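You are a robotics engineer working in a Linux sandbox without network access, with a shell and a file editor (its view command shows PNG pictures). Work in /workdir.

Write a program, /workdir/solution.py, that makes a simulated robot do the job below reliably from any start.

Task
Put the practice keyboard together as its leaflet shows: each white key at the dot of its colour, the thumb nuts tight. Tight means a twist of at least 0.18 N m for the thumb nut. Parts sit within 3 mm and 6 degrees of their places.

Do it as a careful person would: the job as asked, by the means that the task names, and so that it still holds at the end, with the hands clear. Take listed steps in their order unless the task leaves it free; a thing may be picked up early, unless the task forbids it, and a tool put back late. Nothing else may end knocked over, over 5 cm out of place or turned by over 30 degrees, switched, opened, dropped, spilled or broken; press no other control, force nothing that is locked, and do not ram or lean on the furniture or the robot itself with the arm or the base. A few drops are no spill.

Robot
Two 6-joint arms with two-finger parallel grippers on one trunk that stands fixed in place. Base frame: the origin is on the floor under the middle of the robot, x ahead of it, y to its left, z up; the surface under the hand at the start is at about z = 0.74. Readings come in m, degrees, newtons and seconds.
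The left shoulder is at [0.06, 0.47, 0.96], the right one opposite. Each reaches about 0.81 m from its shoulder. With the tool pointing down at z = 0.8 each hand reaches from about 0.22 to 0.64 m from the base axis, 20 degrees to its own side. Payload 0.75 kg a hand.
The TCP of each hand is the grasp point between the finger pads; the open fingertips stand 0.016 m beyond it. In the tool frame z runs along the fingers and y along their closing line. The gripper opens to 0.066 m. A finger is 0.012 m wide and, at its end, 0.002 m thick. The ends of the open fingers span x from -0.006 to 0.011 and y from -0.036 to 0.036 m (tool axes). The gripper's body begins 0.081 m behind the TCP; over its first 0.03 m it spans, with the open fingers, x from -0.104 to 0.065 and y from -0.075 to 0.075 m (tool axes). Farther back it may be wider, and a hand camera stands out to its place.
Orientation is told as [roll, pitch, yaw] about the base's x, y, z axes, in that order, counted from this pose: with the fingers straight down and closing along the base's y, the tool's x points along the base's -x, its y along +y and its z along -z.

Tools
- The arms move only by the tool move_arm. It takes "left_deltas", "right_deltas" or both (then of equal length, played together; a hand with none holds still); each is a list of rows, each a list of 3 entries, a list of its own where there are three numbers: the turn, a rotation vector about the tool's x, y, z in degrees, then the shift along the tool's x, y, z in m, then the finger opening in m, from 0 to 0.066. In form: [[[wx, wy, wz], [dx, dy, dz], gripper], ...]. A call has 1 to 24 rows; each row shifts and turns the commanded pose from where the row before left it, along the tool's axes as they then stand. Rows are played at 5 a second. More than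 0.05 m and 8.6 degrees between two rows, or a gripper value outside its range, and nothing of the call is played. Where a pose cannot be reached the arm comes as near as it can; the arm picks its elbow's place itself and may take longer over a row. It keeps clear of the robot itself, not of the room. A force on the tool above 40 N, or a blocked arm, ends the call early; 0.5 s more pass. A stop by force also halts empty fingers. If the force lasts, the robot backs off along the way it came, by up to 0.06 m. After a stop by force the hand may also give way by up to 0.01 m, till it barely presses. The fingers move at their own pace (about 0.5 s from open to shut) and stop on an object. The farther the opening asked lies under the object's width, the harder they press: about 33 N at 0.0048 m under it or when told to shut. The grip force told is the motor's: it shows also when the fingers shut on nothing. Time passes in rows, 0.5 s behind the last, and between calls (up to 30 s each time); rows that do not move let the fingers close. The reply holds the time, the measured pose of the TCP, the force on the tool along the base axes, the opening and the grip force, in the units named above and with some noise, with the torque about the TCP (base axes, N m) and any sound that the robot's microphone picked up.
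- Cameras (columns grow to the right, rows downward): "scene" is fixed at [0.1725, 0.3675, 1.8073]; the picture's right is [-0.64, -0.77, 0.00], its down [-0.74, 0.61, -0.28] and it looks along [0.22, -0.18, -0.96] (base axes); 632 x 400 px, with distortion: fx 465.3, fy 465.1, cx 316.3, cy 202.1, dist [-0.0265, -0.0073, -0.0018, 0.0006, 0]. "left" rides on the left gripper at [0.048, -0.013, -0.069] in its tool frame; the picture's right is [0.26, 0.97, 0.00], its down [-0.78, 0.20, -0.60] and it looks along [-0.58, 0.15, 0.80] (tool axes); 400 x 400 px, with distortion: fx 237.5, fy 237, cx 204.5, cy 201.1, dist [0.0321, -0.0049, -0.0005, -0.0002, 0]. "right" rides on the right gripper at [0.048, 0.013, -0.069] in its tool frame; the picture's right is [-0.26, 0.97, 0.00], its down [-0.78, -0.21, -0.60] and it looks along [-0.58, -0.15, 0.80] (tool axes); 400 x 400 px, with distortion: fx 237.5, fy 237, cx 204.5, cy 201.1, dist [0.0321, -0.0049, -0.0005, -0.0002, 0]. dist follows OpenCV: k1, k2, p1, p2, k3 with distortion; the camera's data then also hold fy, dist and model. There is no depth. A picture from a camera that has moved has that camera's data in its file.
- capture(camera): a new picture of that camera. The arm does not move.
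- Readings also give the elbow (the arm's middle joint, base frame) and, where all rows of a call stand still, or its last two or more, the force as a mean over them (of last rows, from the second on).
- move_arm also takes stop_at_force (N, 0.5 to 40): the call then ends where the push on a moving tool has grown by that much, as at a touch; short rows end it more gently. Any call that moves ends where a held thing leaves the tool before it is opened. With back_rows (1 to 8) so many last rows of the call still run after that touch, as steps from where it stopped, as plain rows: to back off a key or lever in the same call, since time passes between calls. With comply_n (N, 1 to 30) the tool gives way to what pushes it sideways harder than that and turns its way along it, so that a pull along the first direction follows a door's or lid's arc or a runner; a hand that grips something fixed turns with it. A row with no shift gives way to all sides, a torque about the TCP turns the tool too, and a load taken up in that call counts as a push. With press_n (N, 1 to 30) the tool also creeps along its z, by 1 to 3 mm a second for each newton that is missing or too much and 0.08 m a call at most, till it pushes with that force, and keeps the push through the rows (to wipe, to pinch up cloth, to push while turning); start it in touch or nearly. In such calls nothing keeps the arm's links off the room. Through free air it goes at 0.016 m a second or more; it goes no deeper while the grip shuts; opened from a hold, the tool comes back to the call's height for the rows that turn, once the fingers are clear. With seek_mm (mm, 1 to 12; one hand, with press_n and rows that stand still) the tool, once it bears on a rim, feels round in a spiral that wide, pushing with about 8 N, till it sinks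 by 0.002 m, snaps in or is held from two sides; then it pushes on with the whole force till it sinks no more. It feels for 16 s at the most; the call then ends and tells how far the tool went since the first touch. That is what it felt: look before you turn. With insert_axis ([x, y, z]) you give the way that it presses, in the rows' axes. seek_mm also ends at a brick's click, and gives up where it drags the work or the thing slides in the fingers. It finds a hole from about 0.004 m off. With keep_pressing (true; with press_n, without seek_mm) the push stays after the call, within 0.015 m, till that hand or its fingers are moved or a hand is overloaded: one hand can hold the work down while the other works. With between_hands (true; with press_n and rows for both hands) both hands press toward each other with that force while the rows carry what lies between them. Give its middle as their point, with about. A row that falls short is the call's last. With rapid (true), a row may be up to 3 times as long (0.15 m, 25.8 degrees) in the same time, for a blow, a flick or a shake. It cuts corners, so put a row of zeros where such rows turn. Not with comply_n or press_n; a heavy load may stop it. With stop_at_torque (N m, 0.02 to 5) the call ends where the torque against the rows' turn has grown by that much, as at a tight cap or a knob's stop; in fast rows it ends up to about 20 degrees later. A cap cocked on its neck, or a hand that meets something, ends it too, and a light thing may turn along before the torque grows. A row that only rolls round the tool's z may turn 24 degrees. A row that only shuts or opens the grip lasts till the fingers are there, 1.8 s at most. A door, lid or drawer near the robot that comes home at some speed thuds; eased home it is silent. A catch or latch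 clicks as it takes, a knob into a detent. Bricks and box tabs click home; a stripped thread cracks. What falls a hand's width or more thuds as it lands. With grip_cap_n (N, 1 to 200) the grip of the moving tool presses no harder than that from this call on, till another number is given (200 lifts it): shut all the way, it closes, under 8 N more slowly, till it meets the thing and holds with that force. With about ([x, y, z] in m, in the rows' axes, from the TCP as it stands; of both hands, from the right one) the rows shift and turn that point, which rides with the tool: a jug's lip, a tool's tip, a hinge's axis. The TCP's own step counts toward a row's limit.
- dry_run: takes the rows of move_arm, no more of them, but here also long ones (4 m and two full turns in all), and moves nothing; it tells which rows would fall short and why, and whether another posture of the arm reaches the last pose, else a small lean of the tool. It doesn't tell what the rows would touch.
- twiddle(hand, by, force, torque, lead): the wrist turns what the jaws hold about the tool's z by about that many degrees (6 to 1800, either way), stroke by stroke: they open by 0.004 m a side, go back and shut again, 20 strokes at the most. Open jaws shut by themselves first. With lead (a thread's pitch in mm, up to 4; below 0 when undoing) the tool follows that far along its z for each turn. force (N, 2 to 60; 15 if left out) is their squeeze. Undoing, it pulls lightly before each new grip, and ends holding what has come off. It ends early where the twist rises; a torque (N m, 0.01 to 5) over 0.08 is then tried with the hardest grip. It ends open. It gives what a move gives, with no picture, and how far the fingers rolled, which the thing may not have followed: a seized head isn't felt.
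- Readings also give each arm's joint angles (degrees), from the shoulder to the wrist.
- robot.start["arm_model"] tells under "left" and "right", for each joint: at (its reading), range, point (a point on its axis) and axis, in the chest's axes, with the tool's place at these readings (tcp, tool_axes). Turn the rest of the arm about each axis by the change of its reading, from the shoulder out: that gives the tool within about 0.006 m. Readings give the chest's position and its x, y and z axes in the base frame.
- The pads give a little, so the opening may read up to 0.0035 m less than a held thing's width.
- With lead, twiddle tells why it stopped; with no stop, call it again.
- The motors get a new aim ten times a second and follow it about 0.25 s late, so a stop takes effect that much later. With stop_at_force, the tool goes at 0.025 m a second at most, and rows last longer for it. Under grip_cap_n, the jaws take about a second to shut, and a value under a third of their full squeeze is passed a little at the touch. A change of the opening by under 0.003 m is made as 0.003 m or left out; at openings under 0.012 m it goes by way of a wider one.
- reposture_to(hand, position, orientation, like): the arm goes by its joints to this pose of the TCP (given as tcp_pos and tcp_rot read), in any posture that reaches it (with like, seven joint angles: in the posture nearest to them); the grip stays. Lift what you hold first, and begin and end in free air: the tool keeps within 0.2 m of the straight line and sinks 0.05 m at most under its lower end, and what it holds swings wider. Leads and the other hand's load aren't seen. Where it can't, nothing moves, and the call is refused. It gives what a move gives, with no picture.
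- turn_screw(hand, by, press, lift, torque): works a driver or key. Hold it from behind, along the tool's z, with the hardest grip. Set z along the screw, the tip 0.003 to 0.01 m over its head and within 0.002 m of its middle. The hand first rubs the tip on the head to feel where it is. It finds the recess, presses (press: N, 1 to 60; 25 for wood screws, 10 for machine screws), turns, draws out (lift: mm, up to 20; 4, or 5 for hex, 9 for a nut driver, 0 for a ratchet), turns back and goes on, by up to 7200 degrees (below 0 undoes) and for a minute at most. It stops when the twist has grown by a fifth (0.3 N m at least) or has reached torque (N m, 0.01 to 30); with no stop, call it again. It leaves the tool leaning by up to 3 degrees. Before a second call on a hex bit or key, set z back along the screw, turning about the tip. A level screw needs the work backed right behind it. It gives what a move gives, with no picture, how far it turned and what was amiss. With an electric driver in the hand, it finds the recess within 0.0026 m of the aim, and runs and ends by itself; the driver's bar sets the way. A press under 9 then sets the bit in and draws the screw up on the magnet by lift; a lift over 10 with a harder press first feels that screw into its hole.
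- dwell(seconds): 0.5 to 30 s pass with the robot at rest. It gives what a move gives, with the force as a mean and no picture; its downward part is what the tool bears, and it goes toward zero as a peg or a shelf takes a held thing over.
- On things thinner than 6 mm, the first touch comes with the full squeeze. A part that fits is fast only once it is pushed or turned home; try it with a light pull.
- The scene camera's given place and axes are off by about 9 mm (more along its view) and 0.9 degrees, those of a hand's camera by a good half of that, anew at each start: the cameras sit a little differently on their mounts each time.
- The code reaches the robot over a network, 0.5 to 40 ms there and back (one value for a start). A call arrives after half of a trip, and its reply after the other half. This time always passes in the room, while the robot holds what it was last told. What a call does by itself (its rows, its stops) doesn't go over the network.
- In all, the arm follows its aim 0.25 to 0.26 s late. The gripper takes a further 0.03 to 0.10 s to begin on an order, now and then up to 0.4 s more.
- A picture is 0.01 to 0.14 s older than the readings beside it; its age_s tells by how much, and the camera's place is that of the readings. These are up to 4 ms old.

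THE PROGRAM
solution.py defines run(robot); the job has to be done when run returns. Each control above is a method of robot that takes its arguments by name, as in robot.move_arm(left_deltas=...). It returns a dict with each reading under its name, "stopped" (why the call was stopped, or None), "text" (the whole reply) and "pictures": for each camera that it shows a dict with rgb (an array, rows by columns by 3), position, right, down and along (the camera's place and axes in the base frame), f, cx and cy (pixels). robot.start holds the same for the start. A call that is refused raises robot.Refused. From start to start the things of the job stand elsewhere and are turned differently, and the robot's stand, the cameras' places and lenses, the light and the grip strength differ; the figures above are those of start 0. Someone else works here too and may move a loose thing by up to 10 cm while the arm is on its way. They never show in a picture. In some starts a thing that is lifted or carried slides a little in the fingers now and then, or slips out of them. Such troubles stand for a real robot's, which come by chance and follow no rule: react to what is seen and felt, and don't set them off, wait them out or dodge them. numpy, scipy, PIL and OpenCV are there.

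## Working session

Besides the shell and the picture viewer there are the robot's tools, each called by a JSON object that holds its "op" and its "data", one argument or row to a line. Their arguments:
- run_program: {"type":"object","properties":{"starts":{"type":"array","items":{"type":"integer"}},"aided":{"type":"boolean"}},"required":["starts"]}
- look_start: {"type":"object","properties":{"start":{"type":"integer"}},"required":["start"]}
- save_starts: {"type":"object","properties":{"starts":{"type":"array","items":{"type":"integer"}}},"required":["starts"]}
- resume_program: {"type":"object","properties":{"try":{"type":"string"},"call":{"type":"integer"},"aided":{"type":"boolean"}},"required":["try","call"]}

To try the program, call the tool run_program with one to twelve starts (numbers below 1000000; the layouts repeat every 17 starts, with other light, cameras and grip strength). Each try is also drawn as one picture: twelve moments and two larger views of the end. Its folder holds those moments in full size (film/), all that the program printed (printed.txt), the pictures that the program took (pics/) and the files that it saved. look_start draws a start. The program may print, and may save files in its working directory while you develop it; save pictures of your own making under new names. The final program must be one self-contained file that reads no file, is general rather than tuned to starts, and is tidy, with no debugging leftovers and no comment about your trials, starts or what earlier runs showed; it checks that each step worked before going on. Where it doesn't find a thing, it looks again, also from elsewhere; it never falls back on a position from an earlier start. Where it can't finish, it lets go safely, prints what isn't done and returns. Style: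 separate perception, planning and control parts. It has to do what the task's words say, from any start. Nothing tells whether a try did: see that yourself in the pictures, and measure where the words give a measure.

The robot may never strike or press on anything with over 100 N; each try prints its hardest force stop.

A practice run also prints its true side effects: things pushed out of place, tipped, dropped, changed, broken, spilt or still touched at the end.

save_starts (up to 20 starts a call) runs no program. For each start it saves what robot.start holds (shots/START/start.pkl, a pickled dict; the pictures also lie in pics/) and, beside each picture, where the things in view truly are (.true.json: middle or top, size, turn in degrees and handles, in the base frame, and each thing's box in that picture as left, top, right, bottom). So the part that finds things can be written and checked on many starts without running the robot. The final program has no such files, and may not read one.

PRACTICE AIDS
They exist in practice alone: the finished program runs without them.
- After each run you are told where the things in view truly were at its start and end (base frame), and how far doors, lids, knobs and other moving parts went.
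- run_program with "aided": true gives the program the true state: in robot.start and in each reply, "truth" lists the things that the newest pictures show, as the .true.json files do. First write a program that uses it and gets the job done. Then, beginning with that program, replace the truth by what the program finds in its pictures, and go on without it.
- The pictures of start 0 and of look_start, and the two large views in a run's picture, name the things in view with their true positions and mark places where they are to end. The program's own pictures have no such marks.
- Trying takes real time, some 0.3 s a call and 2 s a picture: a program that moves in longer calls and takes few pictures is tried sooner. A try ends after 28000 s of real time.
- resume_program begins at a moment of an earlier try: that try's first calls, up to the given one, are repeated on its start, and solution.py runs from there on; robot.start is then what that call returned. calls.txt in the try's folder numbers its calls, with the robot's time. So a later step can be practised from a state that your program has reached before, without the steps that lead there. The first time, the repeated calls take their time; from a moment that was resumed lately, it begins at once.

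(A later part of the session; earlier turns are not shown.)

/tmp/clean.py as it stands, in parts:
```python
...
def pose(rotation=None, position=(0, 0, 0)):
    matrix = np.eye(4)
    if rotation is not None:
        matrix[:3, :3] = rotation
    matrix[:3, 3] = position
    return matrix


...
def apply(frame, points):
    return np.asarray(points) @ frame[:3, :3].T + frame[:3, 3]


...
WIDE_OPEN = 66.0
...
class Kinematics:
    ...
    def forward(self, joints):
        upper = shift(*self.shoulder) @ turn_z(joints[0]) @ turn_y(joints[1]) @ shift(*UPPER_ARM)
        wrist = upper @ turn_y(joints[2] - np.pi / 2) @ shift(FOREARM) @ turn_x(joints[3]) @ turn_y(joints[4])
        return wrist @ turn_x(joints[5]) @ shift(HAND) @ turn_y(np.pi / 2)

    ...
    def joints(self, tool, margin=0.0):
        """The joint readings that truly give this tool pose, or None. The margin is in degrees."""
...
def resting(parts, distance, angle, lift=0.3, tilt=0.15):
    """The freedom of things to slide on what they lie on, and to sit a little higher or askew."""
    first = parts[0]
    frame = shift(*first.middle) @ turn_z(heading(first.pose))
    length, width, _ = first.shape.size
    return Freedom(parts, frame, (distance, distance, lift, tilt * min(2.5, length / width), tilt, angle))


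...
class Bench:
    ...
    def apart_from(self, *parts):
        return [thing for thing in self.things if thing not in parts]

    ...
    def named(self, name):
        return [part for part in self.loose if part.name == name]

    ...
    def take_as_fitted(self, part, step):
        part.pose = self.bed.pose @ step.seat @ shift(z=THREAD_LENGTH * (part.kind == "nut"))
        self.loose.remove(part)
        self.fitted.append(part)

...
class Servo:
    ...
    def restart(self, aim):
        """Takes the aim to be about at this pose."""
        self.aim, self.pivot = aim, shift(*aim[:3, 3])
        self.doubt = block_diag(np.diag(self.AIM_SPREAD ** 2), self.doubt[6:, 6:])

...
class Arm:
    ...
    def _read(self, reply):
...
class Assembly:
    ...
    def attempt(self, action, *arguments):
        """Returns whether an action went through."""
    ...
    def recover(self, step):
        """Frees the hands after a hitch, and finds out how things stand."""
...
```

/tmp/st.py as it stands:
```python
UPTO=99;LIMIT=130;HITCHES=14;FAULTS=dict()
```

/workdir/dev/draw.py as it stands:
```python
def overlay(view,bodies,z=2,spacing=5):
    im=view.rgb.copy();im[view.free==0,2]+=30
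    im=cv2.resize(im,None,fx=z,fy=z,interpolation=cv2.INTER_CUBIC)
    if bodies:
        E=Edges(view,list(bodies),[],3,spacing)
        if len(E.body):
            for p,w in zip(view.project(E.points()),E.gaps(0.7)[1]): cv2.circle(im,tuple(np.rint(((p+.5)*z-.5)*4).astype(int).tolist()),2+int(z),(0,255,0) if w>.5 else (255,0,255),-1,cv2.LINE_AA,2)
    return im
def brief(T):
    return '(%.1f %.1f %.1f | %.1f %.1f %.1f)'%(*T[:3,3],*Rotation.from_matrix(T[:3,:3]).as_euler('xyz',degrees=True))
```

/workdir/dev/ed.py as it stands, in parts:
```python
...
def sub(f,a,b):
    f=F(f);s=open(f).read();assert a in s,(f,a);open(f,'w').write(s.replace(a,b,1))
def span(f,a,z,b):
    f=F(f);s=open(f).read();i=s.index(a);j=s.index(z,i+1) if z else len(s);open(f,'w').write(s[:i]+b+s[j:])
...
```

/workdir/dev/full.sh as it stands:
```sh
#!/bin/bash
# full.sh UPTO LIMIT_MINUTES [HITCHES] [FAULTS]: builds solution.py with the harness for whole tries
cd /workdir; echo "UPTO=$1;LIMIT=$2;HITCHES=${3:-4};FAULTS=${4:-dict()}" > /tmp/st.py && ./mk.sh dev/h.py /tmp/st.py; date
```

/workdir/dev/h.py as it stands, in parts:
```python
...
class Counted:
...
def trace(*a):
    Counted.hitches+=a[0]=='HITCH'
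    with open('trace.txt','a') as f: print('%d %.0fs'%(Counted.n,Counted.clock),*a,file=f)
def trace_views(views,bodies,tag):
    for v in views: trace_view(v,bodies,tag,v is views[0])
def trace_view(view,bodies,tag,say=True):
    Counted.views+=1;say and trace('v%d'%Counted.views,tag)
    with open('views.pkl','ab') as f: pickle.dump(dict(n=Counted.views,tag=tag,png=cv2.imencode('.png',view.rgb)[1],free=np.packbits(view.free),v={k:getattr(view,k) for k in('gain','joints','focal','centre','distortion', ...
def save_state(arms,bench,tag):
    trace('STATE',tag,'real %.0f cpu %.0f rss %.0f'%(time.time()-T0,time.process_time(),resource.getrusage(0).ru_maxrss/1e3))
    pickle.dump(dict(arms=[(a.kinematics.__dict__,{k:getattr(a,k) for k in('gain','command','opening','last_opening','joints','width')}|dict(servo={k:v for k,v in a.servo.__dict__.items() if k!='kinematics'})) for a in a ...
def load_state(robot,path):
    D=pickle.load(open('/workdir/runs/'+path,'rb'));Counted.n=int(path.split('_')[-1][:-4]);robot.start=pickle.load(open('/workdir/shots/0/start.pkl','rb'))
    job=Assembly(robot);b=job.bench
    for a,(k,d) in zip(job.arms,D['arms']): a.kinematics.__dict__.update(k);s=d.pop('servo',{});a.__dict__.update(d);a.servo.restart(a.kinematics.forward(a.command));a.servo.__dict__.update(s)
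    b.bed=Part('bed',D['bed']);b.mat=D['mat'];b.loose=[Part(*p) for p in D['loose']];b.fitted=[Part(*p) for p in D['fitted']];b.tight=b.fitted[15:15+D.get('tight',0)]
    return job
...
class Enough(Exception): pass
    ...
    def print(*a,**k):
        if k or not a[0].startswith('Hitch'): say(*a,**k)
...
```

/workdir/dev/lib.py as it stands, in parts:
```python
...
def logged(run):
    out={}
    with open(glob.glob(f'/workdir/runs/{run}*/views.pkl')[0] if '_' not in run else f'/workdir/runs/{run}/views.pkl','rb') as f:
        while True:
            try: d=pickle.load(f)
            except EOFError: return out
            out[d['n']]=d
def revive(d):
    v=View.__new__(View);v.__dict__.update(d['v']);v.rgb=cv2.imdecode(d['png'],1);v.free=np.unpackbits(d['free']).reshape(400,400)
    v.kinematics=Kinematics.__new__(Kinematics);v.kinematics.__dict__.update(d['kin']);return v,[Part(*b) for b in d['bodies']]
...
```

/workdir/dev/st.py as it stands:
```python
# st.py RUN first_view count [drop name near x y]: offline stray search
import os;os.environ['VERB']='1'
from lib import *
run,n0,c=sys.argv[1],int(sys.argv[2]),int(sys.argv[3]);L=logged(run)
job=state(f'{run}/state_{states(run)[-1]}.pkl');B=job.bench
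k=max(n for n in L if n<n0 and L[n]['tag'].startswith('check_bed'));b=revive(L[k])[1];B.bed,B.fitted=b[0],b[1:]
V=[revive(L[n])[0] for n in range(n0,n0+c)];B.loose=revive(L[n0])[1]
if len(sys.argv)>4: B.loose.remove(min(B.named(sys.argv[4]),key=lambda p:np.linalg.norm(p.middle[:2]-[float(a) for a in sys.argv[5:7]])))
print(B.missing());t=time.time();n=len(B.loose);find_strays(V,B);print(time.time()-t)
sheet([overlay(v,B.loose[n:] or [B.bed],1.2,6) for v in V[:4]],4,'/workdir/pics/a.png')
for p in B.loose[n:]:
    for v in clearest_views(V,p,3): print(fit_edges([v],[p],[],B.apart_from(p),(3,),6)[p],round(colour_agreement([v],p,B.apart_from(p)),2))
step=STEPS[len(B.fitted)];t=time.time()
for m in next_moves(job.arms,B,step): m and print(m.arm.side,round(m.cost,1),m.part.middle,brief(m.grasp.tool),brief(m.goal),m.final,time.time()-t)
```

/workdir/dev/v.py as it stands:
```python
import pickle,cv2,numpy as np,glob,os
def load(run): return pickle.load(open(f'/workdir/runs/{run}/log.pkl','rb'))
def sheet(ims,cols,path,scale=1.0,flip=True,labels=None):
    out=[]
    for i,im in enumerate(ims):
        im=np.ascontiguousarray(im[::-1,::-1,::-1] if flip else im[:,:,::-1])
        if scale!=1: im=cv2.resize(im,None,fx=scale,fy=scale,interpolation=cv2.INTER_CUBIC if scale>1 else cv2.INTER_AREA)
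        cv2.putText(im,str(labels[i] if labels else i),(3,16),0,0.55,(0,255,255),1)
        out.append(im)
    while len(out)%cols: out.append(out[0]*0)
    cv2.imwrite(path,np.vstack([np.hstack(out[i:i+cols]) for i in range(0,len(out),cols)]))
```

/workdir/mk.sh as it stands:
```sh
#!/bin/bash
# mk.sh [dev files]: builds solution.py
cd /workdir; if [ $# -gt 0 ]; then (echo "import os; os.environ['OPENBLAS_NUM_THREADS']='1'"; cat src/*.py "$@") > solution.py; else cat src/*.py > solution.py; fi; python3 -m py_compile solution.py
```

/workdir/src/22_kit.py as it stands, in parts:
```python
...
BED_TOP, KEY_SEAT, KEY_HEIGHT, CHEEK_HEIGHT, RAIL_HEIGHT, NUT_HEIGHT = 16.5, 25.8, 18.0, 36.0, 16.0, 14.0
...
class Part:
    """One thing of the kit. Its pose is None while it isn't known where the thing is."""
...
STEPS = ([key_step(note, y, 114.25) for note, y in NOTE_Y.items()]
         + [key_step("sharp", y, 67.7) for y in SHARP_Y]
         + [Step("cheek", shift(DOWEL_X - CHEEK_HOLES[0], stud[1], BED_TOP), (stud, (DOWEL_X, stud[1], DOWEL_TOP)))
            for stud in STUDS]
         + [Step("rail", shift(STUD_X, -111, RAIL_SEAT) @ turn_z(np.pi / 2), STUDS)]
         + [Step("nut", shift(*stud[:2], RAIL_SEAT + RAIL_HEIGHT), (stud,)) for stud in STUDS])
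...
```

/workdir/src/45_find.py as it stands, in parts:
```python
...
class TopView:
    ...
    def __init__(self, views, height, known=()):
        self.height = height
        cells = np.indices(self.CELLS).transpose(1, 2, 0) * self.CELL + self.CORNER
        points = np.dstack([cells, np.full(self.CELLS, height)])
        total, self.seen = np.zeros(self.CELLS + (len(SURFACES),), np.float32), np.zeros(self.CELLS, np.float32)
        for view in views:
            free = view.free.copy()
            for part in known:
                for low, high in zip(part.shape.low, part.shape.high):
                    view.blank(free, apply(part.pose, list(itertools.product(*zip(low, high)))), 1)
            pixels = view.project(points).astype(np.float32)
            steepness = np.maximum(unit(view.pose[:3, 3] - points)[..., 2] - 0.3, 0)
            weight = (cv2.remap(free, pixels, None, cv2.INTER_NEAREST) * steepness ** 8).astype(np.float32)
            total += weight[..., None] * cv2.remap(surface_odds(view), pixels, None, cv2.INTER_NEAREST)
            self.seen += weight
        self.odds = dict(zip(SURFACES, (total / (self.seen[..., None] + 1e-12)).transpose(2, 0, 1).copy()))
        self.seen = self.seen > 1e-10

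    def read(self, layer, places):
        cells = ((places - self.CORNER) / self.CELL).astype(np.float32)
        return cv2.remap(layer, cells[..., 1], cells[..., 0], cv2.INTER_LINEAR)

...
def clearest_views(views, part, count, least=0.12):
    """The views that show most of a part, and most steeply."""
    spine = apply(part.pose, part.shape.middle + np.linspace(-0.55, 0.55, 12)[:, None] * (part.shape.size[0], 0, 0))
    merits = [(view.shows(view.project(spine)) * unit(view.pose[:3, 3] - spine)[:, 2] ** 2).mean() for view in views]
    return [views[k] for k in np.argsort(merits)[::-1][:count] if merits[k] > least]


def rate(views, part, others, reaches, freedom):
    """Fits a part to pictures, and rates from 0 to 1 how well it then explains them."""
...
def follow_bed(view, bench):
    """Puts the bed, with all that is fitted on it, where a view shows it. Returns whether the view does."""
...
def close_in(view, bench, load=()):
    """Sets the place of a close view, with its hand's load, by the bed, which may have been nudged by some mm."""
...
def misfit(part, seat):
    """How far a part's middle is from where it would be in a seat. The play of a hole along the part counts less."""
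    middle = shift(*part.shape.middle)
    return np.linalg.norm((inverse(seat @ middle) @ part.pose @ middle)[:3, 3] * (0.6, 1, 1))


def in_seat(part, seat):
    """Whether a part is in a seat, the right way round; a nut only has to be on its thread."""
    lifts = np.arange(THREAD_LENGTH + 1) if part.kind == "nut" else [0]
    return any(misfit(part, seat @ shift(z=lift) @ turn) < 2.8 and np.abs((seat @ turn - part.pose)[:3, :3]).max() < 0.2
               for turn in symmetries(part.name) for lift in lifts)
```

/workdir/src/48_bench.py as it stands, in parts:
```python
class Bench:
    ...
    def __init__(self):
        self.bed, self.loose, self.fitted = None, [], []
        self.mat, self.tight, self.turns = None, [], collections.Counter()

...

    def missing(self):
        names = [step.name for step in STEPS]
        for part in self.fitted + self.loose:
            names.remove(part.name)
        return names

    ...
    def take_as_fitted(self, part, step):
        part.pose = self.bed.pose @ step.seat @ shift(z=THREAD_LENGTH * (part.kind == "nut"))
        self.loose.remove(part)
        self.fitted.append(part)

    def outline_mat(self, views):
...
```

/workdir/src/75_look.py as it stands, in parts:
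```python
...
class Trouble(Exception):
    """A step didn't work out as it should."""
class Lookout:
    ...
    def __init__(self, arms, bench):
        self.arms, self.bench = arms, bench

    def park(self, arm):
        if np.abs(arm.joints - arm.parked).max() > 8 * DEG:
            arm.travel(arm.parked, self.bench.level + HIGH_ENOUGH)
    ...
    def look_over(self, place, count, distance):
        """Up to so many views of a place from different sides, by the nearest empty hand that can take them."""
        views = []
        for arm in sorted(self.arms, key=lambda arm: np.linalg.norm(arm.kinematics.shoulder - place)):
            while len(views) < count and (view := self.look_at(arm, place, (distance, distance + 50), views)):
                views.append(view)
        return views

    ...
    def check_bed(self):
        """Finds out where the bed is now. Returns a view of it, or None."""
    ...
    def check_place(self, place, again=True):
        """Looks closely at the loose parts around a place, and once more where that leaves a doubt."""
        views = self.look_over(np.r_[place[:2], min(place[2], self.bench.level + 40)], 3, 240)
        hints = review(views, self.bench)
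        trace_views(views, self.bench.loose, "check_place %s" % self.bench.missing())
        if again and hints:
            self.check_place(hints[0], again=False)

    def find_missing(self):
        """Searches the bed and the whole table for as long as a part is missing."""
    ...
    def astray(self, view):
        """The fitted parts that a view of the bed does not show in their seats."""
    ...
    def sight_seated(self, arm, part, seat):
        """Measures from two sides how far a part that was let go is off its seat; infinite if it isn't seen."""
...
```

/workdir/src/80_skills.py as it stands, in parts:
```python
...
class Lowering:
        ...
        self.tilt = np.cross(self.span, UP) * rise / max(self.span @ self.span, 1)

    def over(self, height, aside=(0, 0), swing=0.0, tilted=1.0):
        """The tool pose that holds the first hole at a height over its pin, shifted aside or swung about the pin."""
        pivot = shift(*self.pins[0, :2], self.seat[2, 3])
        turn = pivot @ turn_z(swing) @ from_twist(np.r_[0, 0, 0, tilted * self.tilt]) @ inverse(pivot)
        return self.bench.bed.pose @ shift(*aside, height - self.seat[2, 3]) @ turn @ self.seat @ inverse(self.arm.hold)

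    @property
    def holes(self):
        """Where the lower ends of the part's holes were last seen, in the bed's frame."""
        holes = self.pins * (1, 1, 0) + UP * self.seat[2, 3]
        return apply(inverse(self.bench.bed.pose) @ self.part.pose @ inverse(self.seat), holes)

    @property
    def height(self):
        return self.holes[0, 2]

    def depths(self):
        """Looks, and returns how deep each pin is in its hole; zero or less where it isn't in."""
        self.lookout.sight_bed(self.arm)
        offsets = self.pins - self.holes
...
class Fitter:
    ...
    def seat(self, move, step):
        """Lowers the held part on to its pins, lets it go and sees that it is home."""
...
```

```bash
cd /workdir; cat dev/lib.py dev/ed.py; sed -n 126,176p src/75_look.py; sed -n 240,262p src/75_look.py; cat src/90_run.py | sed -n 1,125p; grep -n "def clearest_views" -A16 src/*.py; grep -n "^def rate(" -A14 src/*.py
```

```text
# loads the program's sections + drawing helpers for offline work
import os; os.environ['OPENBLAS_NUM_THREADS']='1'
import sys,glob,json,time,pickle; sys.path.insert(0,'/workdir/dev')
from v import sheet,load
for f in sorted(glob.glob('/workdir/src/*.py')): exec(compile(open(f).read(),f,'exec'))
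np.set_printoptions(precision=2,suppress=True,linewidth=200)
exec(open('/workdir/dev/draw.py').read())
def survey_data(run):
    D=load(run)
    class R: start=D['start']
    A={s:Arm(R,s) for s in('left','right')};V=[]
    for e in D['log']:
        v=View(e['p'],A[e['side']].kinematics,e['q'],A[e['side']].gain);v.hide_fingers(66,16);v.tag=e['tag'];v.side=e['side'];V.append(v)
    return A,V
def truth(s): return json.load(open(f'/workdir/shots/{s%17}/pics/000_scene.true.json'))['things']
VERB=int(os.environ.get('VERB',0))
def trace(*a):
    if VERB: print(*a)
def compare(parts,s):
    T=truth(s);out=[]
    for p in parts:
        c=[t for t in T if p.name in t['name'].split()]
        if not c: out.append(f'{p.name}{p.middle.round()}');continue
        t=min(c,key=lambda t:np.linalg.norm(np.array(t['centre'])*1000-p.middle));d=p.middle-np.array(t['centre'])*1000
        out.append('%s %.0f,%.0f,%.0f/%.0f'%(p.name,*d,wrap(heading(p.pose)-(t['yaw']+90*(p.name!='rail'))*DEG)/DEG)+('' if p.pose[2,2]>.998 else ' T%.0f'%np.degrees(np.arccos(p.pose[2,2]))))
    print(len(parts),'; '.join(out))
def surveyed(s):
    A,V=survey_data(f'006_start{s}');(A['left'].gain[:],A['right'].gain[:]),el,er,C,P=pickle.load(open(f'/tmp/s1_{s}.pkl','rb'));A['left'].kinematics.errors=el;A['right'].kinematics.errors=er
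    for v,(T,l) in zip(V,C): v.pose=T;v.locked=l;v.hide_fingers(66)
    return A,V,[Part(*p) for p in P]
PAL=np.array([(120,120,120),(40,70,130),(120,60,20),(230,190,110),(255,255,255),(0,0,0),(0,200,0),(255,0,0),(255,255,0)],float)
def topimg(top): return (np.einsum('kij,kc->ijc',np.array([top.odds[n] for n in SURFACES]),PAL)+60*~top.seen[...,None]).astype(np.uint8)
def logged(run):
    out={}
    with open(glob.glob(f'/workdir/runs/{run}*/views.pkl')[0] if '_' not in run else f'/workdir/runs/{run}/views.pkl','rb') as f:
        while True:
            try: d=pickle.load(f)
            except EOFError: return out
            out[d['n']]=d
def revive(d):
    v=View.__new__(View);v.__dict__.update(d['v']);v.rgb=cv2.imdecode(d['png'],1);v.free=np.unpackbits(d['free']).reshape(400,400)
    v.kinematics=Kinematics.__new__(Kinematics);v.kinematics.__dict__.update(d['kin']);return v,[Part(*b) for b in d['bodies']]
def state(path):
    D=pickle.load(open('/workdir/runs/'+path,'rb'))
    class R: start=pickle.load(open('/workdir/shots/0/start.pkl','rb'));Refused=KeyError
    job=Assembly(R);b=job.bench
    for a,(k,d) in zip(job.arms,D['arms']): a.kinematics.__dict__.update(k);d.pop('servo',0);a.__dict__.update(d)
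    b.bed=Part('bed',D['bed']);b.mat=D['mat'];b.loose=[Part(*p) for p in D['loose']];b.fitted=[Part(*p) for p in D['fitted']];return job
def states(run): return sorted(int(f.split('_')[-1][:-4]) for f in glob.glob(f'/workdir/runs/{run}/state_*.pkl'))
import glob
def F(f): return f if '/' in f else glob.glob('/workdir/src/%s*.py'%f)[0]
def sub(f,a,b):
    f=F(f);s=open(f).read();assert a in s,(f,a);open(f,'w').write(s.replace(a,b,1))
def span(f,a,z,b):
    f=F(f);s=open(f).read();i=s.index(a);j=s.index(z,i+1) if z else len(s);open(f,'w').write(s[:i]+b+s[j:])
def add(f,b): open(F(f),'a').write(b)
import re
def ws(f,a,b):
    f=F(f);s=open(f).read();p='.*?'.join(r'\s+'.join(map(re.escape,x.split())) for x in a.split('…'));m=re.search(p,s,re.S);assert m and len(m.group())<700,(f,a);open(f,'w').write(s[:m.start()]+b+s[m.end():])
        for view in views:
            view.hide_fingers(WIDE_OPEN)
        trace("refined", [arm.kinematics.errors.round(2) for arm in self.arms], np.std([slack(v).moved / [1, 1, 1, DEG, DEG, DEG] for v in views], 0).round(2))

    def check_bed(self):
        """Finds out where the bed is now. Returns a view of it, or None."""
        for aside in (0, -90, 90):
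            for view in self.look_over(apply(self.bench.bed.pose, (-15, aside, KEY_SEAT)), 1, 270):
                found = follow_bed(view, self.bench)
                trace_view(view, [self.bench.bed] + self.bench.fitted, "check_bed %s %s" % (found, brief(self.bench.bed.pose)))
                if found:
                    return view
        return None

    def check_place(self, place, again=True):
        """Looks closely at the loose parts around a place, and once more where that leaves a doubt."""
        views = self.look_over(np.r_[place[:2], min(place[2], self.bench.level + 40)], 3, 240)
        hints = review(views, self.bench)
        trace_views(views, self.bench.loose, "check_place %s" % self.bench.missing())
        if again and hints:
            self.check_place(hints[0], again=False)

    def find_missing(self):
        """Searches the bed and the whole table for as long as a part is missing."""
        if self.bench.missing():
            self.check_place(self.bench.bed.middle)
        for offset, arm in itertools.product((85, 0), self.arms):
            if self.bench.missing():
                views = self.scan(arm, offset)
                hints = review(views, self.bench)
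                trace_views(views, self.bench.loose, "find_missing %s" % self.bench.missing())
                for place in hints:
                    self.check_place(place, again=False)

    def astray(self, view):
        """The fitted parts that a view of the bed does not show in their seats."""
        bench, found = self.bench, []
        for part in bench.fitted:
            seen = Part(part.name, part.pose)
            if clearest_views([view], seen, 1, least=0.4):
                rating = rate([view], seen, bench.apart_from(part), (7, 3),
                              resting([seen], 1.0, 0.8, lift=1.5, tilt=0.5))
                trace("astray?", part.name, round(rating, 2), round(misfit(seen, part.pose), 1))
                if rating < 0.3 or misfit(seen, part.pose) > 5:
                    found.append(part)
        return found

    def sight_part(self, arm, part):
        """Looks at a loose part from where the hand is. Returns whether it lies about where it was believed to."""
        view, others = arm.picture(), self.bench.apart_from(part)
        rating = rate_along([view], part, others)
        arm.hold = inverse(arm.tool) @ part.pose

    def sight_seated(self, arm, part, seat):
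        """Measures from two sides how far a part that was let go is off its seat; infinite if it isn't seen."""
        bench, middle, views, rated = self.bench, shift(*part.shape.middle), [arm.picture()], []
        views += filter(None, [self.look_at(arm, part.middle, (190, 230, 270), views)])
        stand_ins, plays = bench.stand_ins()
        fit_edges(views, [bench.bed] + stand_ins,
                  [slack(view) for view in views] + plays + [bench.sliding(stand_ins, 1.0)], [part], (8, 3), 7)
        for lift, pitch in ((0, 0), (5, 0), (11, 0), (18, 0), (9, 5), (9, -5), (25, 0), (25, 5), (20, -12)):
            part.pose = bench.bed.pose @ shift(z=lift) @ seat @ middle @ turn_y(pitch * DEG) @ inverse(middle)
            rating = rate(views, part, [bench.bed] + stand_ins, (6, 3), resting([part], 0.9, 0.7, lift=2.5, tilt=0.9))
            off = misfit(part, bench.bed.pose @ seat)
            rated.append((rating - 0.006 * min(off, 8), off, part.pose))
            if rating > 0.6 and off < 1.8:
                break
        rating, off, part.pose = max(rated, key=lambda entry: entry[0])
        trace("seated", [np.round(entry[:2], 2).tolist() for entry in rated[:3]], round(rating, 2), brief(inverse(bench.bed.pose @ seat @ middle) @ part.pose @ middle))
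        trace_views(views, [bench.bed] + stand_ins + [part], "seated")
        return off if rating > 0.4 and not turned_round(views, part, [bench.bed] + stand_ins) else np.inf

    def sight_nut(self, arm, nut, felt=False):
        """Measures where the hand is over a nut on its stud, and how high the nut is.


# ======================================================================
# The job
# ======================================================================

class Assembly:
    """Goes through the leaflet's steps, and sorts out what goes wrong on the way."""

    MOST_MOVES = {"fit": 14, "tighten": 12}

    def __init__(self, robot):
        self.arms, self.bench = [Arm(robot, side) for side in ("left", "right")], Bench()
        self.lookout = Lookout(self.arms, self.bench)
        self.fitter = Fitter(self.lookout)
        self.hitches = (Trouble, robot.Refused, cv2.error, ValueError)
        self.move, self.failed_takes, self.unseated = None, [], []

    def left_to_do(self):
        """The tasks that are still open, in their order: (verb, step)."""
        bench = self.bench
        slack_nuts = [step for part, step in zip(bench.fitted, STEPS) if part.kind == "nut" and part not in bench.tight]
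        return [("tighten", step) for step in slack_nuts] + [("fit", step) for step in STEPS[len(bench.fitted):]]

    def attempt(self, action, *arguments):
        """Returns whether an action went through."""
        try:
            action(*arguments)
            return True
        except self.hitches as hitch:
            print(f"Hitch: {hitch}.")
            trace("HITCH", action.__name__, hitch)
            return False

    def fit(self, step):
        """Makes one move toward fitting a step's part: to its seat, to a better place, upright, or clear of another."""
        arms, bench, fitter = self.arms, self.bench, self.fitter
        for part in bench.named(step.name):
            if in_seat(part, bench.bed.pose @ step.seat):
                bench.take_as_fitted(part, step)
                return
        move, onward = next_moves(arms, bench, step)
        if not move or sum(np.linalg.norm(place - move.part.middle) < 15 for place in self.failed_takes) > 1:
            self.loosen([move.part] if move else bench.named(step.name))
            return
        trace("STEP", step.name, move.part.name, move.arm.side, move.final, bool(onward), round(move.cost, 1), brief(move.grasp.tool))
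        self.move = move
        self.failed_takes.append(move.part.middle)
        fitter.take(move)
        self.failed_takes = []
        if onward:
            fitter.hand_over(move, onward)
        if not move.final:
            fitter.put_down(onward or move)
            if move.part.kind == "nut":
                self.lookout.check_place(move.part.middle)
            return
        (fitter.start_nut if step.name == "nut" else fitter.seat)(move, step)
        bench.take_as_fitted(move.part, step)

    def loosen(self, parts):
        """Pushes one of some parts that can't be taken as they lie."""
        self.move, self.failed_takes = shoving_move(self.arms, self.bench, parts), []
        if not self.move:
            raise Trouble("no hand can get at the next part")
        trace("SHOVE", self.move.part.name, self.move.arm.side, brief(self.move.start), brief(self.move.goal))
        self.fitter.shove(self.move)

    def tighten(self, step):
        nut = next(part for part, its_step in zip(self.bench.fitted, STEPS) if its_step is step)
        Screwing(self.lookout, nut, step).tighten()
        self.bench.tight.append(nut)

    def check_bed(self):
        """Finds the bed again, and takes back the last step if its part isn't where it was put."""
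        bench, view = self.bench, self.lookout.check_bed()
        if not view:
            raise Trouble("the key bed is nowhere to be seen")
        if bench.fitted and bench.fitted[-1] not in bench.tight and bench.fitted[-1] in self.lookout.astray(view):
            bench.loose.append(bench.fitted.pop())
            self.lookout.check_place(bench.loose[-1].middle)

    def unload(self, arm):
        if arm.holding:
            self.fitter.put_down(unloading_move(arm, self.bench))

    def recover(self, step):
        """Frees the hands after a hitch, and finds out how things stand."""
        for arm in self.arms:
            self.attempt(self.fitter.back_off, arm)
        self.attempt(self.check_bed)
        for arm in self.arms:
            if not self.attempt(self.unload, arm):
                self.attempt(self.fitter.back_off, arm)
        if self.move:
            self.move.arm.mishaps[id(self.move.grasp)] += 1
        for part in [self.move.part] if self.move else self.bench.named(step.name)[-1:]:
            self.attempt(self.lookout.check_place, part.middle)
        self.attempt(self.lookout.find_missing)

    def work(self):
        """Works through the tasks. A nut that won't go tight is passed over; a part that won't fit ends the work."""
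        moves = collections.Counter()
        self.attempt(self.lookout.find_missing)
        while tasks := [(verb, step) for verb, step in self.left_to_do()
                        if moves[verb, id(step)] <= self.MOST_MOVES[verb]]:
            (verb, step), self.move = tasks[0], None
            moves[verb, id(step)] += 1
            if moves["fit", id(step)] > self.MOST_MOVES["fit"]:
                return
            action = self.fit if verb == "fit" else self.tighten
            if any(arm.held for arm in self.arms) or not self.attempt(action, step):
                self.recover(step)

    def inspect(self):
        """A last look at the keyboard, from well above it."""
        view = self.lookout.check_bed()
        self.unseated = self.lookout.astray(view) if view else []

    def clear_hands(self):
        for arm in self.arms:
            self.attempt(self.unload, arm)
            self.attempt(self.lookout.park, arm)

    def report(self):
src/45_find.py:223:def clearest_views(views, part, count, least=0.12):
src/45_find.py-224-    """The views that show most of a part, and most steeply."""
src/45_find.py-225-    spine = apply(part.pose, part.shape.middle + np.linspace(-0.55, 0.55, 12)[:, None] * (part.shape.size[0], 0, 0))
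src/45_find.py-226-    merits = [(view.shows(view.project(spine)) * unit(view.pose[:3, 3] - spine)[:, 2] ** 2).mean() for view in views]
src/45_find.py-227-    return [views[k] for k in np.argsort(merits)[::-1][:count] if merits[k] > least]
src/45_find.py-228-
src/45_find.py-229-
src/45_find.py-230-def rate(views, part, others, reaches, freedom):
src/45_find.py-231-    """Fits a part to pictures, and rates from 0 to 1 how well it then explains them."""
src/45_find.py-232-    places = [view.pose for view in views]
src/45_find.py-233-    near = [other for other in others if np.linalg.norm(other.middle - part.middle) < 190]
src/45_find.py-234-    freedoms = [freedom] + [Freedom([view], view.pose, (0.7, 0.7, 0.7, 0.15, 0.15, 0.15)) for view in views]
src/45_find.py-235-    support = fit_edges(views, [part], freedoms, near, reaches, spacing=3 if part.kind == "nut" else 6)[part]
src/45_find.py-236-    rating = support.rating * (1.0 if part.on_edge else math.sqrt(colour_agreement(views, part, near)))
src/45_find.py-237-    if part.kind == "key":
src/45_find.py-238-        rating *= 1 - white_surroundings(views, part, near)
src/45_find.py-239-    if part.kind == "nut":
src/45_find.py:230:def rate(views, part, others, reaches, freedom):
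src/45_find.py-231-    """Fits a part to pictures, and rates from 0 to 1 how well it then explains them."""
src/45_find.py-232-    places = [view.pose for view in views]
src/45_find.py-233-    near = [other for other in others if np.linalg.norm(other.middle - part.middle) < 190]
src/45_find.py-234-    freedoms = [freedom] + [Freedom([view], view.pose, (0.7, 0.7, 0.7, 0.15, 0.15, 0.15)) for view in views]
src/45_find.py-235-    support = fit_edges(views, [part], freedoms, near, reaches, spacing=3 if part.kind == "nut" else 6)[part]
src/45_find.py-236-    rating = support.rating * (1.0 if part.on_edge else math.sqrt(colour_agreement(views, part, near)))
src/45_find.py-237-    if part.kind == "key":
src/45_find.py-238-        rating *= 1 - white_surroundings(views, part, near)
src/45_find.py-239-    if part.kind == "nut":
src/45_find.py-240-        rating *= np.median([nut_likeness(view, part) for view in views])
src/45_find.py-241-    for view, place in zip(views, places):
src/45_find.py-242-        view.pose = place
src/45_find.py-243-    return rating * (1.0 if part.pose[2, 2] > 0.8 else 0.93)
src/45_find.py-244-
```

```bash
cd /workdir; grep -n "def seat" -A22 src/80_skills.py; grep -E "seated" runs/042_start613/trace.txt | head -20; du -sh runs; df -h /workdir | tail -1
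```

```text
261:    def seat(self, move, step):
262-        """Lowers the held part on to its pins, lets it go and sees that it is home."""
263-        arm, part = move.arm, move.part
264-        lowering = Lowering(self.lookout, arm, step, move.goal)
265-        lowering.approach()
266-        lowering.meet_first_pin()
267-        lowering.meet_second_pin(lowering.lowest())
268-        lowering.slide(lowering.lowest(), tilted=0)
269-        tool = lowering.over(lowering.lowest(), tilted=0)
270-        trace("release", lowering.lowest() - step.seat[2, 3], arm.miss(tool).round(1))
271-        self.let_go(arm)
272-        for presses_left in (2, 1, 0):
273-            off = self.lookout.sight_seated(arm, part, lowering.seat)
274-            if off < (2.0 if presses_left else 2.8):
275-                return
276-            if off > 20 or not presses_left:
277-                raise Trouble(f"the {part.name} is not in its seat")
278-            self.press(arm, part, tool, off)
279-
280-    def start_nut(self, move, step):
281-        """Slips the held nut over its stud, down to the start of the thread, and lets it go."""
282-        lowering = Lowering(self.lookout, move.arm, step, move.goal)
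283-        lowering.approach()
90 169s seated [[0.71, 1.0]] 0.71 (0.7 0.5 0.7 | 0.8 0.3 0.1)
90 169s v12 seated
117 207s seated [[0.78, 0.44]] 0.78 (0.4 -0.2 0.3 | -0.8 -0.0 -0.0)
117 207s v25 seated
146 253s seated [[0.74, 0.83]] 0.74 (-0.1 -0.7 0.4 | -1.2 -0.1 -0.3)
146 253s v38 seated
178 305s seated [[0.72, 0.66]] 0.72 (-0.2 -0.5 0.4 | 1.8 -0.0 0.0)
178 305s v55 seated
204 342s seated [[0.76, 0.76]] 0.76 (-0.6 -0.2 0.6 | -1.1 -0.0 -0.1)
204 342s v68 seated
232 385s seated [[0.77, 0.66]] 0.77 (-0.9 -0.3 0.3 | 1.2 -0.4 0.4)
232 385s v81 seated
259 426s seated [[0.81, 0.87]] 0.81 (-0.2 0.1 0.9 | -1.9 -0.0 -0.1)
259 426s v94 seated
285 462s seated [[0.72, 0.42]] 0.72 (-0.0 -0.3 -0.3 | -0.6 -0.0 0.4)
285 462s v107 seated
354 584s seated [[0.72, 0.99]] 0.72 (0.3 -0.9 -0.4 | -1.2 -0.5 0.0)
354 584s v130 seated
405 672s seated [[0.78, 0.57]] 0.78 (0.0 -0.6 -0.0 | 1.0 -0.9 0.4)
405 672s v147 seated
5.3G	runs
/dev/vda        252G  6.8G   75G   9% /
```

```bash
cd /workdir; grep -h "astray?" runs/042_start*/trace.txt runs/037_start*/trace.txt | awk '{print $5, $6, $4}' | sort -n | awk 'NR<=14{print} END{print NR}'; grep -h "astray?" runs/042_start*/trace.txt runs/037_start*/trace.txt | awk '{print $6,$5,$4}' | sort -rn | head -5
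cat > /tmp/fa.py <<'E'
exec(open('/workdir/dev/lib.py').read())
for run in sys.argv[1:]:
    L=logged(run);ns=[n for n,d in L.items() if d['tag']=='seated'];t0=time.time();low=[];cnt=0
    for n in ns:
        if n-1 not in ns: continue
        views=[revive(L[k])[0] for k in (n-1,n)];B=revive(L[n])[1]
        for p in B[1:-1]:
            out=[]
            for vs in ([views[1]],views):
                seen=Part(p.name,p.pose);c=clearest_views(vs,seen,2,least=0.4)
                out.append((round(rate(c,seen,[b for b in B if b is not p],(7,3),resting([seen],1.0,0.8,lift=1.5,tilt=0.5)),2),round(misfit(seen,p.pose),1)) if c else (9,0))
            cnt+=out[0][0]<9
            low.append((out[0][0],out[1][0],out[0][1],out[1][1],n,p.name,B[-1].name))
    print(run,len(low),cnt,'both',sum(l[1]<9 for l in low),'%.0fs'%(time.time()-t0));print('  ',sorted(low)[:3]);print('  ',sorted(low,key=lambda l:l[1])[:3]);print('  ',sorted(low,key=lambda l:-l[3])[:1],flush=True)
E
(python3 /tmp/fa.py 042_start613 042_start614 042_start615 042_start617 042_start618 042_start620 > /tmp/a.txt 2>&1 & python3 /tmp/fa.py 042_start621 042_start622 042_start624 042_start625 042_start627 042_start628 > /tmp/b.txt 2>&1; wait); cat /tmp/a.txt /tmp/b.txt | sed 's/np.float64//g;s/np.float32//g'
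```

```text
0.0 0.0 fa
0.41 0.2 do
0.45 0.5 rail
0.45 0.6 do
0.5 0.3 sharp
0.51 0.3 mi
0.51 1.4 sharp
0.52 0.4 do
0.53 0.6 rail
0.54 0.2 do
0.54 0.3 nut
0.54 0.8 sharp
0.54 0.8 sol
0.55 0.7 do
628
1.6 0.78 cheek
1.5 0.77 cheek
1.4 0.71 cheek
1.4 0.51 sharp
1.3 0.83 cheek
042_start613 105 83 both 84 9s
   [((0.6), (0.6), (0.5), (0.5), 212, 'sharp', 'cheek'), ((0.64), (0.63), (0.2), (0.1), 238, 'do', 'rail'), ((0.65), (0.65), (0.2), (0.2), 82, 'mi', 'la')]
   [((0.6), (0.6), (0.5), (0.5), 212, 'sharp', 'cheek'), ((0.64), (0.63), (0.2), (0.1), 238, 'do', 'rail'), ((0.65), (0.65), (0.2), (0.2), 82, 'mi', 'la')]
   [((0.76), (0.77), (0.6), (0.8), 195, 'sharp', 'cheek')]
042_start614 105 87 both 88 9s
   [((0.64), (0.73), (0.1), (0.1), 120, 'mi', 'sharp'), ((0.66), (0.66), (0.2), (0.2), 86, 're', 'la'), ((0.68), (0.68), (0.4), (0.4), 194, 'fa', 'sharp')]
   [((0.66), (0.66), (0.2), (0.2), 86, 're', 'la'), ((0.73), (0.67), (0.4), (0.2), 137, 'fa', 'sharp'), ((0.68), (0.68), (0.4), (0.4), 194, 'fa', 'sharp')]
   [((0.72), (0.72), (1.0), (1.0), 69, 're', 'sol')]
042_start615 105 89 both 91 9s
   [((0.55), (0.58), (0.3), (0.1), 159, 're', 'sharp'), ((0.56), (0.65), (0.3), (0.4), 90, 'sol', 'la'), ((0.57), (0.66), (0.2), (0.1), 43, 're', 'mi')]
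   [((0.55), (0.58), (0.3), (0.1), 159, 're', 'sharp'), ((0.58), (0.58), (0.4), (0.4), 202, 'si', 'cheek'), ((0.62), (0.62), (0.4), (0.4), 172, 're', 'sharp')]
   [((0.69), (0.69), (0.8), (0.8), 90, 're', 'la')]
042_start617 105 94 both 94 10s
   [((0.51), (0.51), (0.3), (0.2), 218, 'do', 'rail'), ((0.55), (0.6), (0.1), (0.1), 188, 'do', 'cheek'), ((0.56), (0.56), (0.3), (0.3), 111, 'la', 'sharp')]
   [((0.51), (0.51), (0.3), (0.2), 218, 'do', 'rail'), ((0.56), (0.56), (0.3), (0.3), 111, 'la', 'sharp'), ((0.57), (0.57), (0.2), (0.2), 98, 'fa', 'si')]
   [((0.58), (0.64), (0.8), (0.9), 98, 'la', 'si')]
042_start618 105 93 both 96 10s
   [((0.62), (0.62), (0.2), (0.2), 39, 're', 'mi'), ((0.62), (0.63), (0.2), (0.1), 125, 'fa', 'sharp'), ((0.63), (0.63), (0.2), (0.2), 91, 'mi', 'si')]
   [((0.62), (0.62), (0.2), (0.2), 39, 're', 'mi'), ((0.63), (0.63), (0.2), (0.2), 91, 'mi', 'si'), ((0.64), (0.63), (0.1), (0.1), 108, 'fa', 'sharp')]
   [((0.72), (0.75), (0.5), (1.2), 187, 'sharp', 'cheek')]
042_start620 105 84 both 86 9s
   [((0.56), (0.56), (0.4), (0.4), 168, 'mi', 'sharp'), ((0.58), (0.58), (0.1), (0.1), 95, 'fa', 'si'), ((0.61), (0.68), (0.1), (0.2), 168, 'fa', 'sharp')]
   [((0.56), (0.56), (0.4), (0.4), 168, 'mi', 'sharp'), ((0.58), (0.58), (0.1), (0.1), 95, 'fa', 'si'), ((0.64), (0.61), (0.0), (0.1), 193, 'do', 'cheek')]
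   [((0.7), (0.7), (1.1), (1.1), 222, 'cheek', 'rail')]
042_start621 105 92 both 93 11s
   [((0.64), (0.67), (0.3), (0.3), 104, 'sol', 'si'), ((0.67), (0.67), (0.3), (0.3), 70, 're', 'sol'), ((0.67), (0.74), (0.0), (0.1), 164, 'mi', 'sharp')]
   [((0.67), (0.67), (0.3), (0.3), 70, 're', 'sol'), ((0.64), (0.67), (0.3), (0.3), 104, 'sol', 'si'), ((0.69), (0.67), (0.2), (0.1), 121, 're', 'sharp')]
   [((0.8), (0.8), (0.7), (0.7), 220, 'cheek', 'rail')]
042_start622 105 96 both 96 10s
   [((0.51), (0.51), (0.2), (0.2), 165, 're', 'sharp'), ((0.53), (0.62), (0.1), (0.1), 152, 're', 'sharp'), ((0.56), (0.6), (0.5), (0.4), 87, 'sol', 'la')]
   [((0.51), (0.51), (0.2), (0.2), 165, 're', 'sharp'), ((0.57), (0.57), (0.3), (0.3), 70, 'do', 'sol'), ((0.57), (0.57), (0.4), (0.4), 100, 'fa', 'si')]
   [((0.73), (0.73), (1.0), (1.0), 212, 'cheek', 'rail')]
042_start624 105 88 both 91 9s
   [((0.29), (0.36), (0.1), (0.1), 211, 'do', 'rail'), ((0.31), (0.37), (0.2), (0.2), 185, 'do', 'cheek'), ((0.42), (0.42), (0.3), (0.3), 168, 'do', 'sharp')]
   [((0.29), (0.36), (0.1), (0.1), 211, 'do', 'rail'), ((0.31), (0.37), (0.2), (0.2), 185, 'do', 'cheek'), ((0.42), (0.42), (0.3), (0.3), 168, 'do', 'sharp')]
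   [((0.69), (0.63), (0.6), (0.8), 211, 'sharp', 'rail')]
042_start625 105 88 both 90 9s
   [((0.49), (0.54), (0.1), (0.1), 226, 'do', 'cheek'), ((0.57), (0.52), (0.1), (0.1), 256, 'do', 'rail'), ((0.57), (0.57), (0.3), (0.3), 98, 're', 'la')]
   [((0.57), (0.52), (0.1), (0.1), 256, 'do', 'rail'), ((0.49), (0.54), (0.1), (0.1), 226, 'do', 'cheek'), ((0.57), (0.57), (0.3), (0.3), 98, 're', 'la')]
   [((0.72), (0.72), (0.3), (1.1), 226, 'sharp', 'cheek')]
042_start627 105 92 both 92 9s
   [((0.39), (0.37), (0.1), (0.1), 236, 'do', 'rail'), ((0.42), (0.47), (0.3), (0.2), 202, 'do', 'cheek'), ((0.47), (0.63), (0.1), (0.2), 236, 'sharp', 'rail')]
   [((0.39), (0.37), (0.1), (0.1), 236, 'do', 'rail'), ((0.42), (0.47), (0.3), (0.2), 202, 'do', 'cheek'), ((0.56), (0.56), (0.3), (0.3), 185, 're', 'sharp')]
   [((0.69), (0.76), (0.3), (1.0), 151, 'sharp', 'sharp')]
042_start628 105 91 both 94 9s
   [((0.55), (0.66), (0.1), (0.0), 199, 'do', 'cheek'), ((0.56), (0.59), (0.3), (0.2), 152, 'la', 'sharp'), ((0.56), (0.63), (0.4), (0.4), 92, 'sol', 'la')]
   [((0.57), (0.57), (0.1), (0.1), 178, 're', 'sharp'), ((0.56), (0.59), (0.3), (0.2), 152, 'la', 'sharp'), ((0.61), (0.61), (0.4), (0.4), 199, 'fa', 'cheek')]
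   [((0.74), (0.72), (0.7), (1.0), 165, 'sharp', 'sharp')]
```

```bash
cd /workdir; cat > /tmp/e1.py <<'E'
import sys;sys.path.insert(0,'/workdir/dev')
from ed import *
sub('48','''        self.bed, self.loose, self.fitted = None, [], []
''','''        self.bed, self.loose, self.step_of = None, [], {}
''')
sub('48','''    @property
    def things(self):''','''    @property
    def fitted(self):
        return list(self.step_of)

    @property
    def things(self):''')
sub('48','''    def missing(self):''','''    def fitted_by(self, step):
        return next((part for part, its_step in self.step_of.items() if its_step is step), None)

    def missing(self):''')
sub('48','''        self.fitted.append(part)
''','''        self.step_of[part] = step

    def take_as_loose(self, part):
        del self.step_of[part]
        self.loose.append(part)
''')
sub('75','''        self.arms, self.bench = arms, bench

    def park''','''        self.arms, self.bench = arms, bench
        self.overview = None

    def park''')
span('75','''    def check_bed(self):''','''    def check_place''','''    def check_bed(self):
        """Finds out where the bed is now, and keeps that view of it as the overview."""
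        for aside in (0, -90, 90):
            for view in self.look_over(apply(self.bench.bed.pose, (-15, aside, KEY_SEAT)), 1, 270):
                found = follow_bed(view, self.bench)
                trace_view(view, [self.bench.bed] + self.bench.fitted, "check_bed %s %s" % (found, brief(self.bench.bed.pose)))
                if found:
                    self.overview = view
                    return
        raise Trouble("the key bed is nowhere to be seen")

''')
span('75','''    def astray(self, view):''','''    def sight_part''','''    def knocked_out(self):
        """The part that is missing from its seat in a new overview, and also from three more sides; or None."""
        suspects, self.overview = astray([self.overview] if self.overview else [], self.bench), None
        views = self.look_over(suspects[0].middle, 3, 240) if suspects else []
        for view in views:
            close_in(view, self.bench)
        trace_views(views, [self.bench.bed] + self.bench.fitted, "knocked_out")
        return next(iter(astray(views, self.bench)), None)

''')
sub('75','''        trace_views(views, [bench.bed] + stand_ins + [part], "seated")
''','''        trace_views(views, [bench.bed] + stand_ins + [part], "seated")
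        self.overview = views[-1]
''')
sub('45','''def in_seat(part, seat):''','''def astray(views, bench):
    """The fitted parts that some views of the bed should show in their seats, but none does; the least seen first."""
    def presence(view, part):
        seen = Part(part.name, part.pose)
        rating = rate([view], seen, bench.apart_from(part), (7, 3), resting([seen], 1.0, 0.8, lift=1.5, tilt=0.5))
        return rating * (misfit(seen, part.pose) < 5)

    ratings = {part: max((presence(view, part) for view in clearest_views(views, part, 3, least=0.4)), default=1.0)
               for part in bench.fitted}
    trace("astray?", len(views), [(part.name, round(float(value), 2)) for part, value in ratings.items() if value < 0.5])
    return sorted((part for part in ratings if ratings[part] < 0.3), key=ratings.get)


def in_seat(part, seat):''')
span('90','''        slack_nuts = [''','''    def attempt''','''        slack_nuts = [step for part, step in bench.step_of.items() if part.kind == "nut" and part not in bench.tight]
        return [("tighten", step) for step in slack_nuts] + [("fit", s) for s in STEPS if not bench.fitted_by(s)]

''')
sub('90','''        return [("tighten", step) for step in slack_nuts] + [("fit", s) for s in STEPS if not bench.fitted_by(s)]
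''','''        empty_seats = [step for step in STEPS if not bench.fitted_by(step)]
        return [("tighten", step) for step in slack_nuts] + [("fit", step) for step in empty_seats]
''')
sub('90','''        nut = next(part for part, its_step in zip(self.bench.fitted, STEPS) if its_step is step)
''','''        nut = self.bench.fitted_by(step)
''')
span('90','''        bench, view = self.bench, self.lookout.check_bed()''','''    def unload''','''        bench, lookout = self.bench, self.lookout
        lookout.check_bed()
        for part in bench.fitted[-1:]:
            if part not in bench.tight and part in astray([lookout.overview], bench):
                bench.take_as_loose(part)
                lookout.check_place(part.middle)

    def check_seats(self):
        """Takes back the step of a part that has been knocked out of its seat before the rail has come over it."""
        bench, lookout = self.bench, self.lookout
        if bench.named("rail") and not bench.missing() and (part := lookout.knocked_out()):
            print(f"Hitch: the {part.name} has left its seat.")
            trace("HITCH", "knocked out", part.name)
            bench.take_as_loose(part)
            lookout.check_place(part.middle)
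            lookout.find_missing()

''')
sub('90','''                self.recover(step)

''','''                self.recover(step)
            self.attempt(self.check_seats)

''')
sub('90','''        view = self.lookout.check_bed()
        self.unseated = self.lookout.astray(view) if view else []
''','''        self.lookout.check_bed()
        self.unseated = astray([self.lookout.overview], self.bench)
''')
sub('/workdir/dev/h.py',"b.fitted=[Part(*p) for p in D['fitted']];b.tight","b.step_of={Part(*p):STEPS[k] for p,k in zip(D['fitted'],D.get('steps',range(17)))};b.tight")
sub('/workdir/dev/h.py',"tight=len(bench.tight))","tight=len(bench.tight),steps=[[id(s) for s in STEPS].index(id(x)) for x in bench.step_of.values()])")
sub('/workdir/dev/lib.py',"b.fitted=[Part(*p) for p in D['fitted']]","b.step_of={Part(*p):STEPS[k] for p,k in zip(D['fitted'],D.get('steps',range(17)))}")
E
python3 /tmp/e1.py && python3 dev/final.py && cat dev/x8.py; sed -n '/^def clearing_move/,/^def shoves/p' src/55_grasp.py; dev/full.sh 0 20
```

```text
2971 lines
def clearing_move(arms, bench, wanted, within):
    """The move that takes away the nearest other loose part within a distance of some wanted ones; or None."""
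    gaps = {part: room(apply(part.pose, part.shape.edge_point[::8]), wanted)
            for part in bench.loose if part.name != wanted[0].name}
    for other in sorted((part for part in gaps if gaps[part] < within), key=gaps.get):
        moves = [setting_down(bench, part, start) for part, start in picking_accesses(arms, bench, [other])]
        if any(moves):
            return cheapest(filter(None, moves))
    return None


def pushes(part):
    """Yields ways to push a part: a level frame at the spot that is pushed, and the poses that it goes through."""
    length = part.shape.size[0]
    for angle, most in itertools.product(np.arange(0, 360, 30 if part.kind == "nut" else 180) * DEG, (1, 0.65)):
        facing, shares = turn_z(heading(part.pose) + angle), np.linspace(0, most, 4)
        along = (facing if part.kind == "nut" else part.pose @ turn_z(angle))[:3, 0]
        end, pivot = part.middle - length / 2 * along, shift(*part.middle + 0.4 * length * along)
        yield shift(*end) @ facing, [shift(*45 * share * facing[:3, 0]) @ part.pose for share in shares]
        for side in (1, -1) * (part.kind != "nut"):
            yield (shift(*end + 18 * along) @ facing @ turn_z(side * np.pi / 2) @ shift(-12),
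                   [pivot @ turn_z(-side * share * 65 / length) @ inverse(pivot) @ part.pose for share in shares])


def shoves(arms, bench, part):
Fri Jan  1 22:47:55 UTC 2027
```

{"op": "run_program", "data": {
  "starts": [717]
}}

```text
start 717: the program ran to its end; ended at 109 s after 65 calls; force stops 0; side effects: none; picture: runs/046_start717/film.png
truly, at the start (base frame, m): key bed middle [0.448, -0.048, 0.791], turned -92.0 degrees; do key middle [0.468, 0.279, 0.758], turned -92.0 degrees; re key middle [0.464, 0.15, 0.758], turned -92.0 degrees; mi key middle [0.47, 0.365, 0.758], turned -92.0 degrees; fa key middle [0.463, 0.107, 0.758], turned -92.0 degrees; sol key middle [0.466, 0.236, 0.758], turned -92.0 degrees; la key middle [0.446, 0.327, 0.758], turned -90.0 degrees; si key middle [0.465, 0.193, 0.758], turned -92.0 degrees; sharp key middle [0.467, -0.2, 0.763], turned -92.0 degrees; sharp key middle [0.466, -0.239, 0.763], turned -92.0 degrees; sharp key middle [0.465, -0.278, 0.763], turned -92.0 degrees; sharp key middle [0.463, -0.317, 0.763], turned -92.0 degrees; sharp key middle [0.462, -0.356, 0.763], turned -92.0 degrees; cheek block middle [0.421, -0.407, 0.767], turned 90.0 degrees; cheek block middle [0.446, -0.457, 0.767], turned -92.0 degrees; key stop rail middle [0.245, 0.185, 0.757], turned -97.0 degrees
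truly, at the end (base frame, m): key bed middle [0.448, -0.048, 0.791], turned -92.0 degrees; do key middle [0.468, 0.279, 0.758], turned -92.0 degrees; re key middle [0.464, 0.15, 0.758], turned -92.0 degrees; mi key middle [0.47, 0.365, 0.758], turned -92.0 degrees; fa key middle [0.463, 0.107, 0.758], turned -92.0 degrees; sol key middle [0.466, 0.236, 0.758], turned -92.0 degrees; la key middle [0.446, 0.327, 0.758], turned -90.0 degrees; si key middle [0.465, 0.193, 0.758], turned -92.0 degrees; sharp key middle [0.467, -0.2, 0.763], turned -92.0 degrees; sharp key middle [0.466, -0.239, 0.763], turned -92.0 degrees; sharp key middle [0.465, -0.278, 0.763], turned -92.0 degrees; sharp key middle [0.463, -0.317, 0.763], turned -92.0 degrees; sharp key middle [0.462, -0.356, 0.763], turned -92.0 degrees; cheek block middle [0.421, -0.407, 0.767], turned 90.0 degrees; cheek block middle [0.446, -0.457, 0.767], turned -92.0 degrees; key stop rail middle [0.245, 0.185, 0.757], turned -97.0 degrees
dev stop at do
```

```bash
cd /workdir; ls runs/046_start717/state*; cat > dev/x9.py <<'E'
_load=load_state
def load_state(robot,path):
    now=robot.start;job=_load(robot,path);b=job.bench;Counted.n=187
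    for a in job.arms:
        a._read(now);a.command=a.joints.copy();a.opening=a.last_opening=WIDE_OPEN;a.servo.restart(a.kinematics.forward(a.joints))
    for step in STEPS[:3]: b.take_as_fitted(b.named(step.name)[0],step)
    fa=b.named('fa')[0];fa.pose=b.bed.pose@STEPS[3].seat
    trace('off',job.lookout.sight_seated(job.arms[0],fa,STEPS[3].seat));b.take_as_fitted(fa,STEPS[3])
    job.attempt(job.check_seats)
    return job
E
echo "STATE='046_start717/state_65.pkl';UPTO=5;LIMIT=25;HITCHES=8" > /tmp/st.py && ./mk.sh dev/h.py /tmp/st.py dev/x9.py
```

```text
runs/046_start717/state_65.pkl
```

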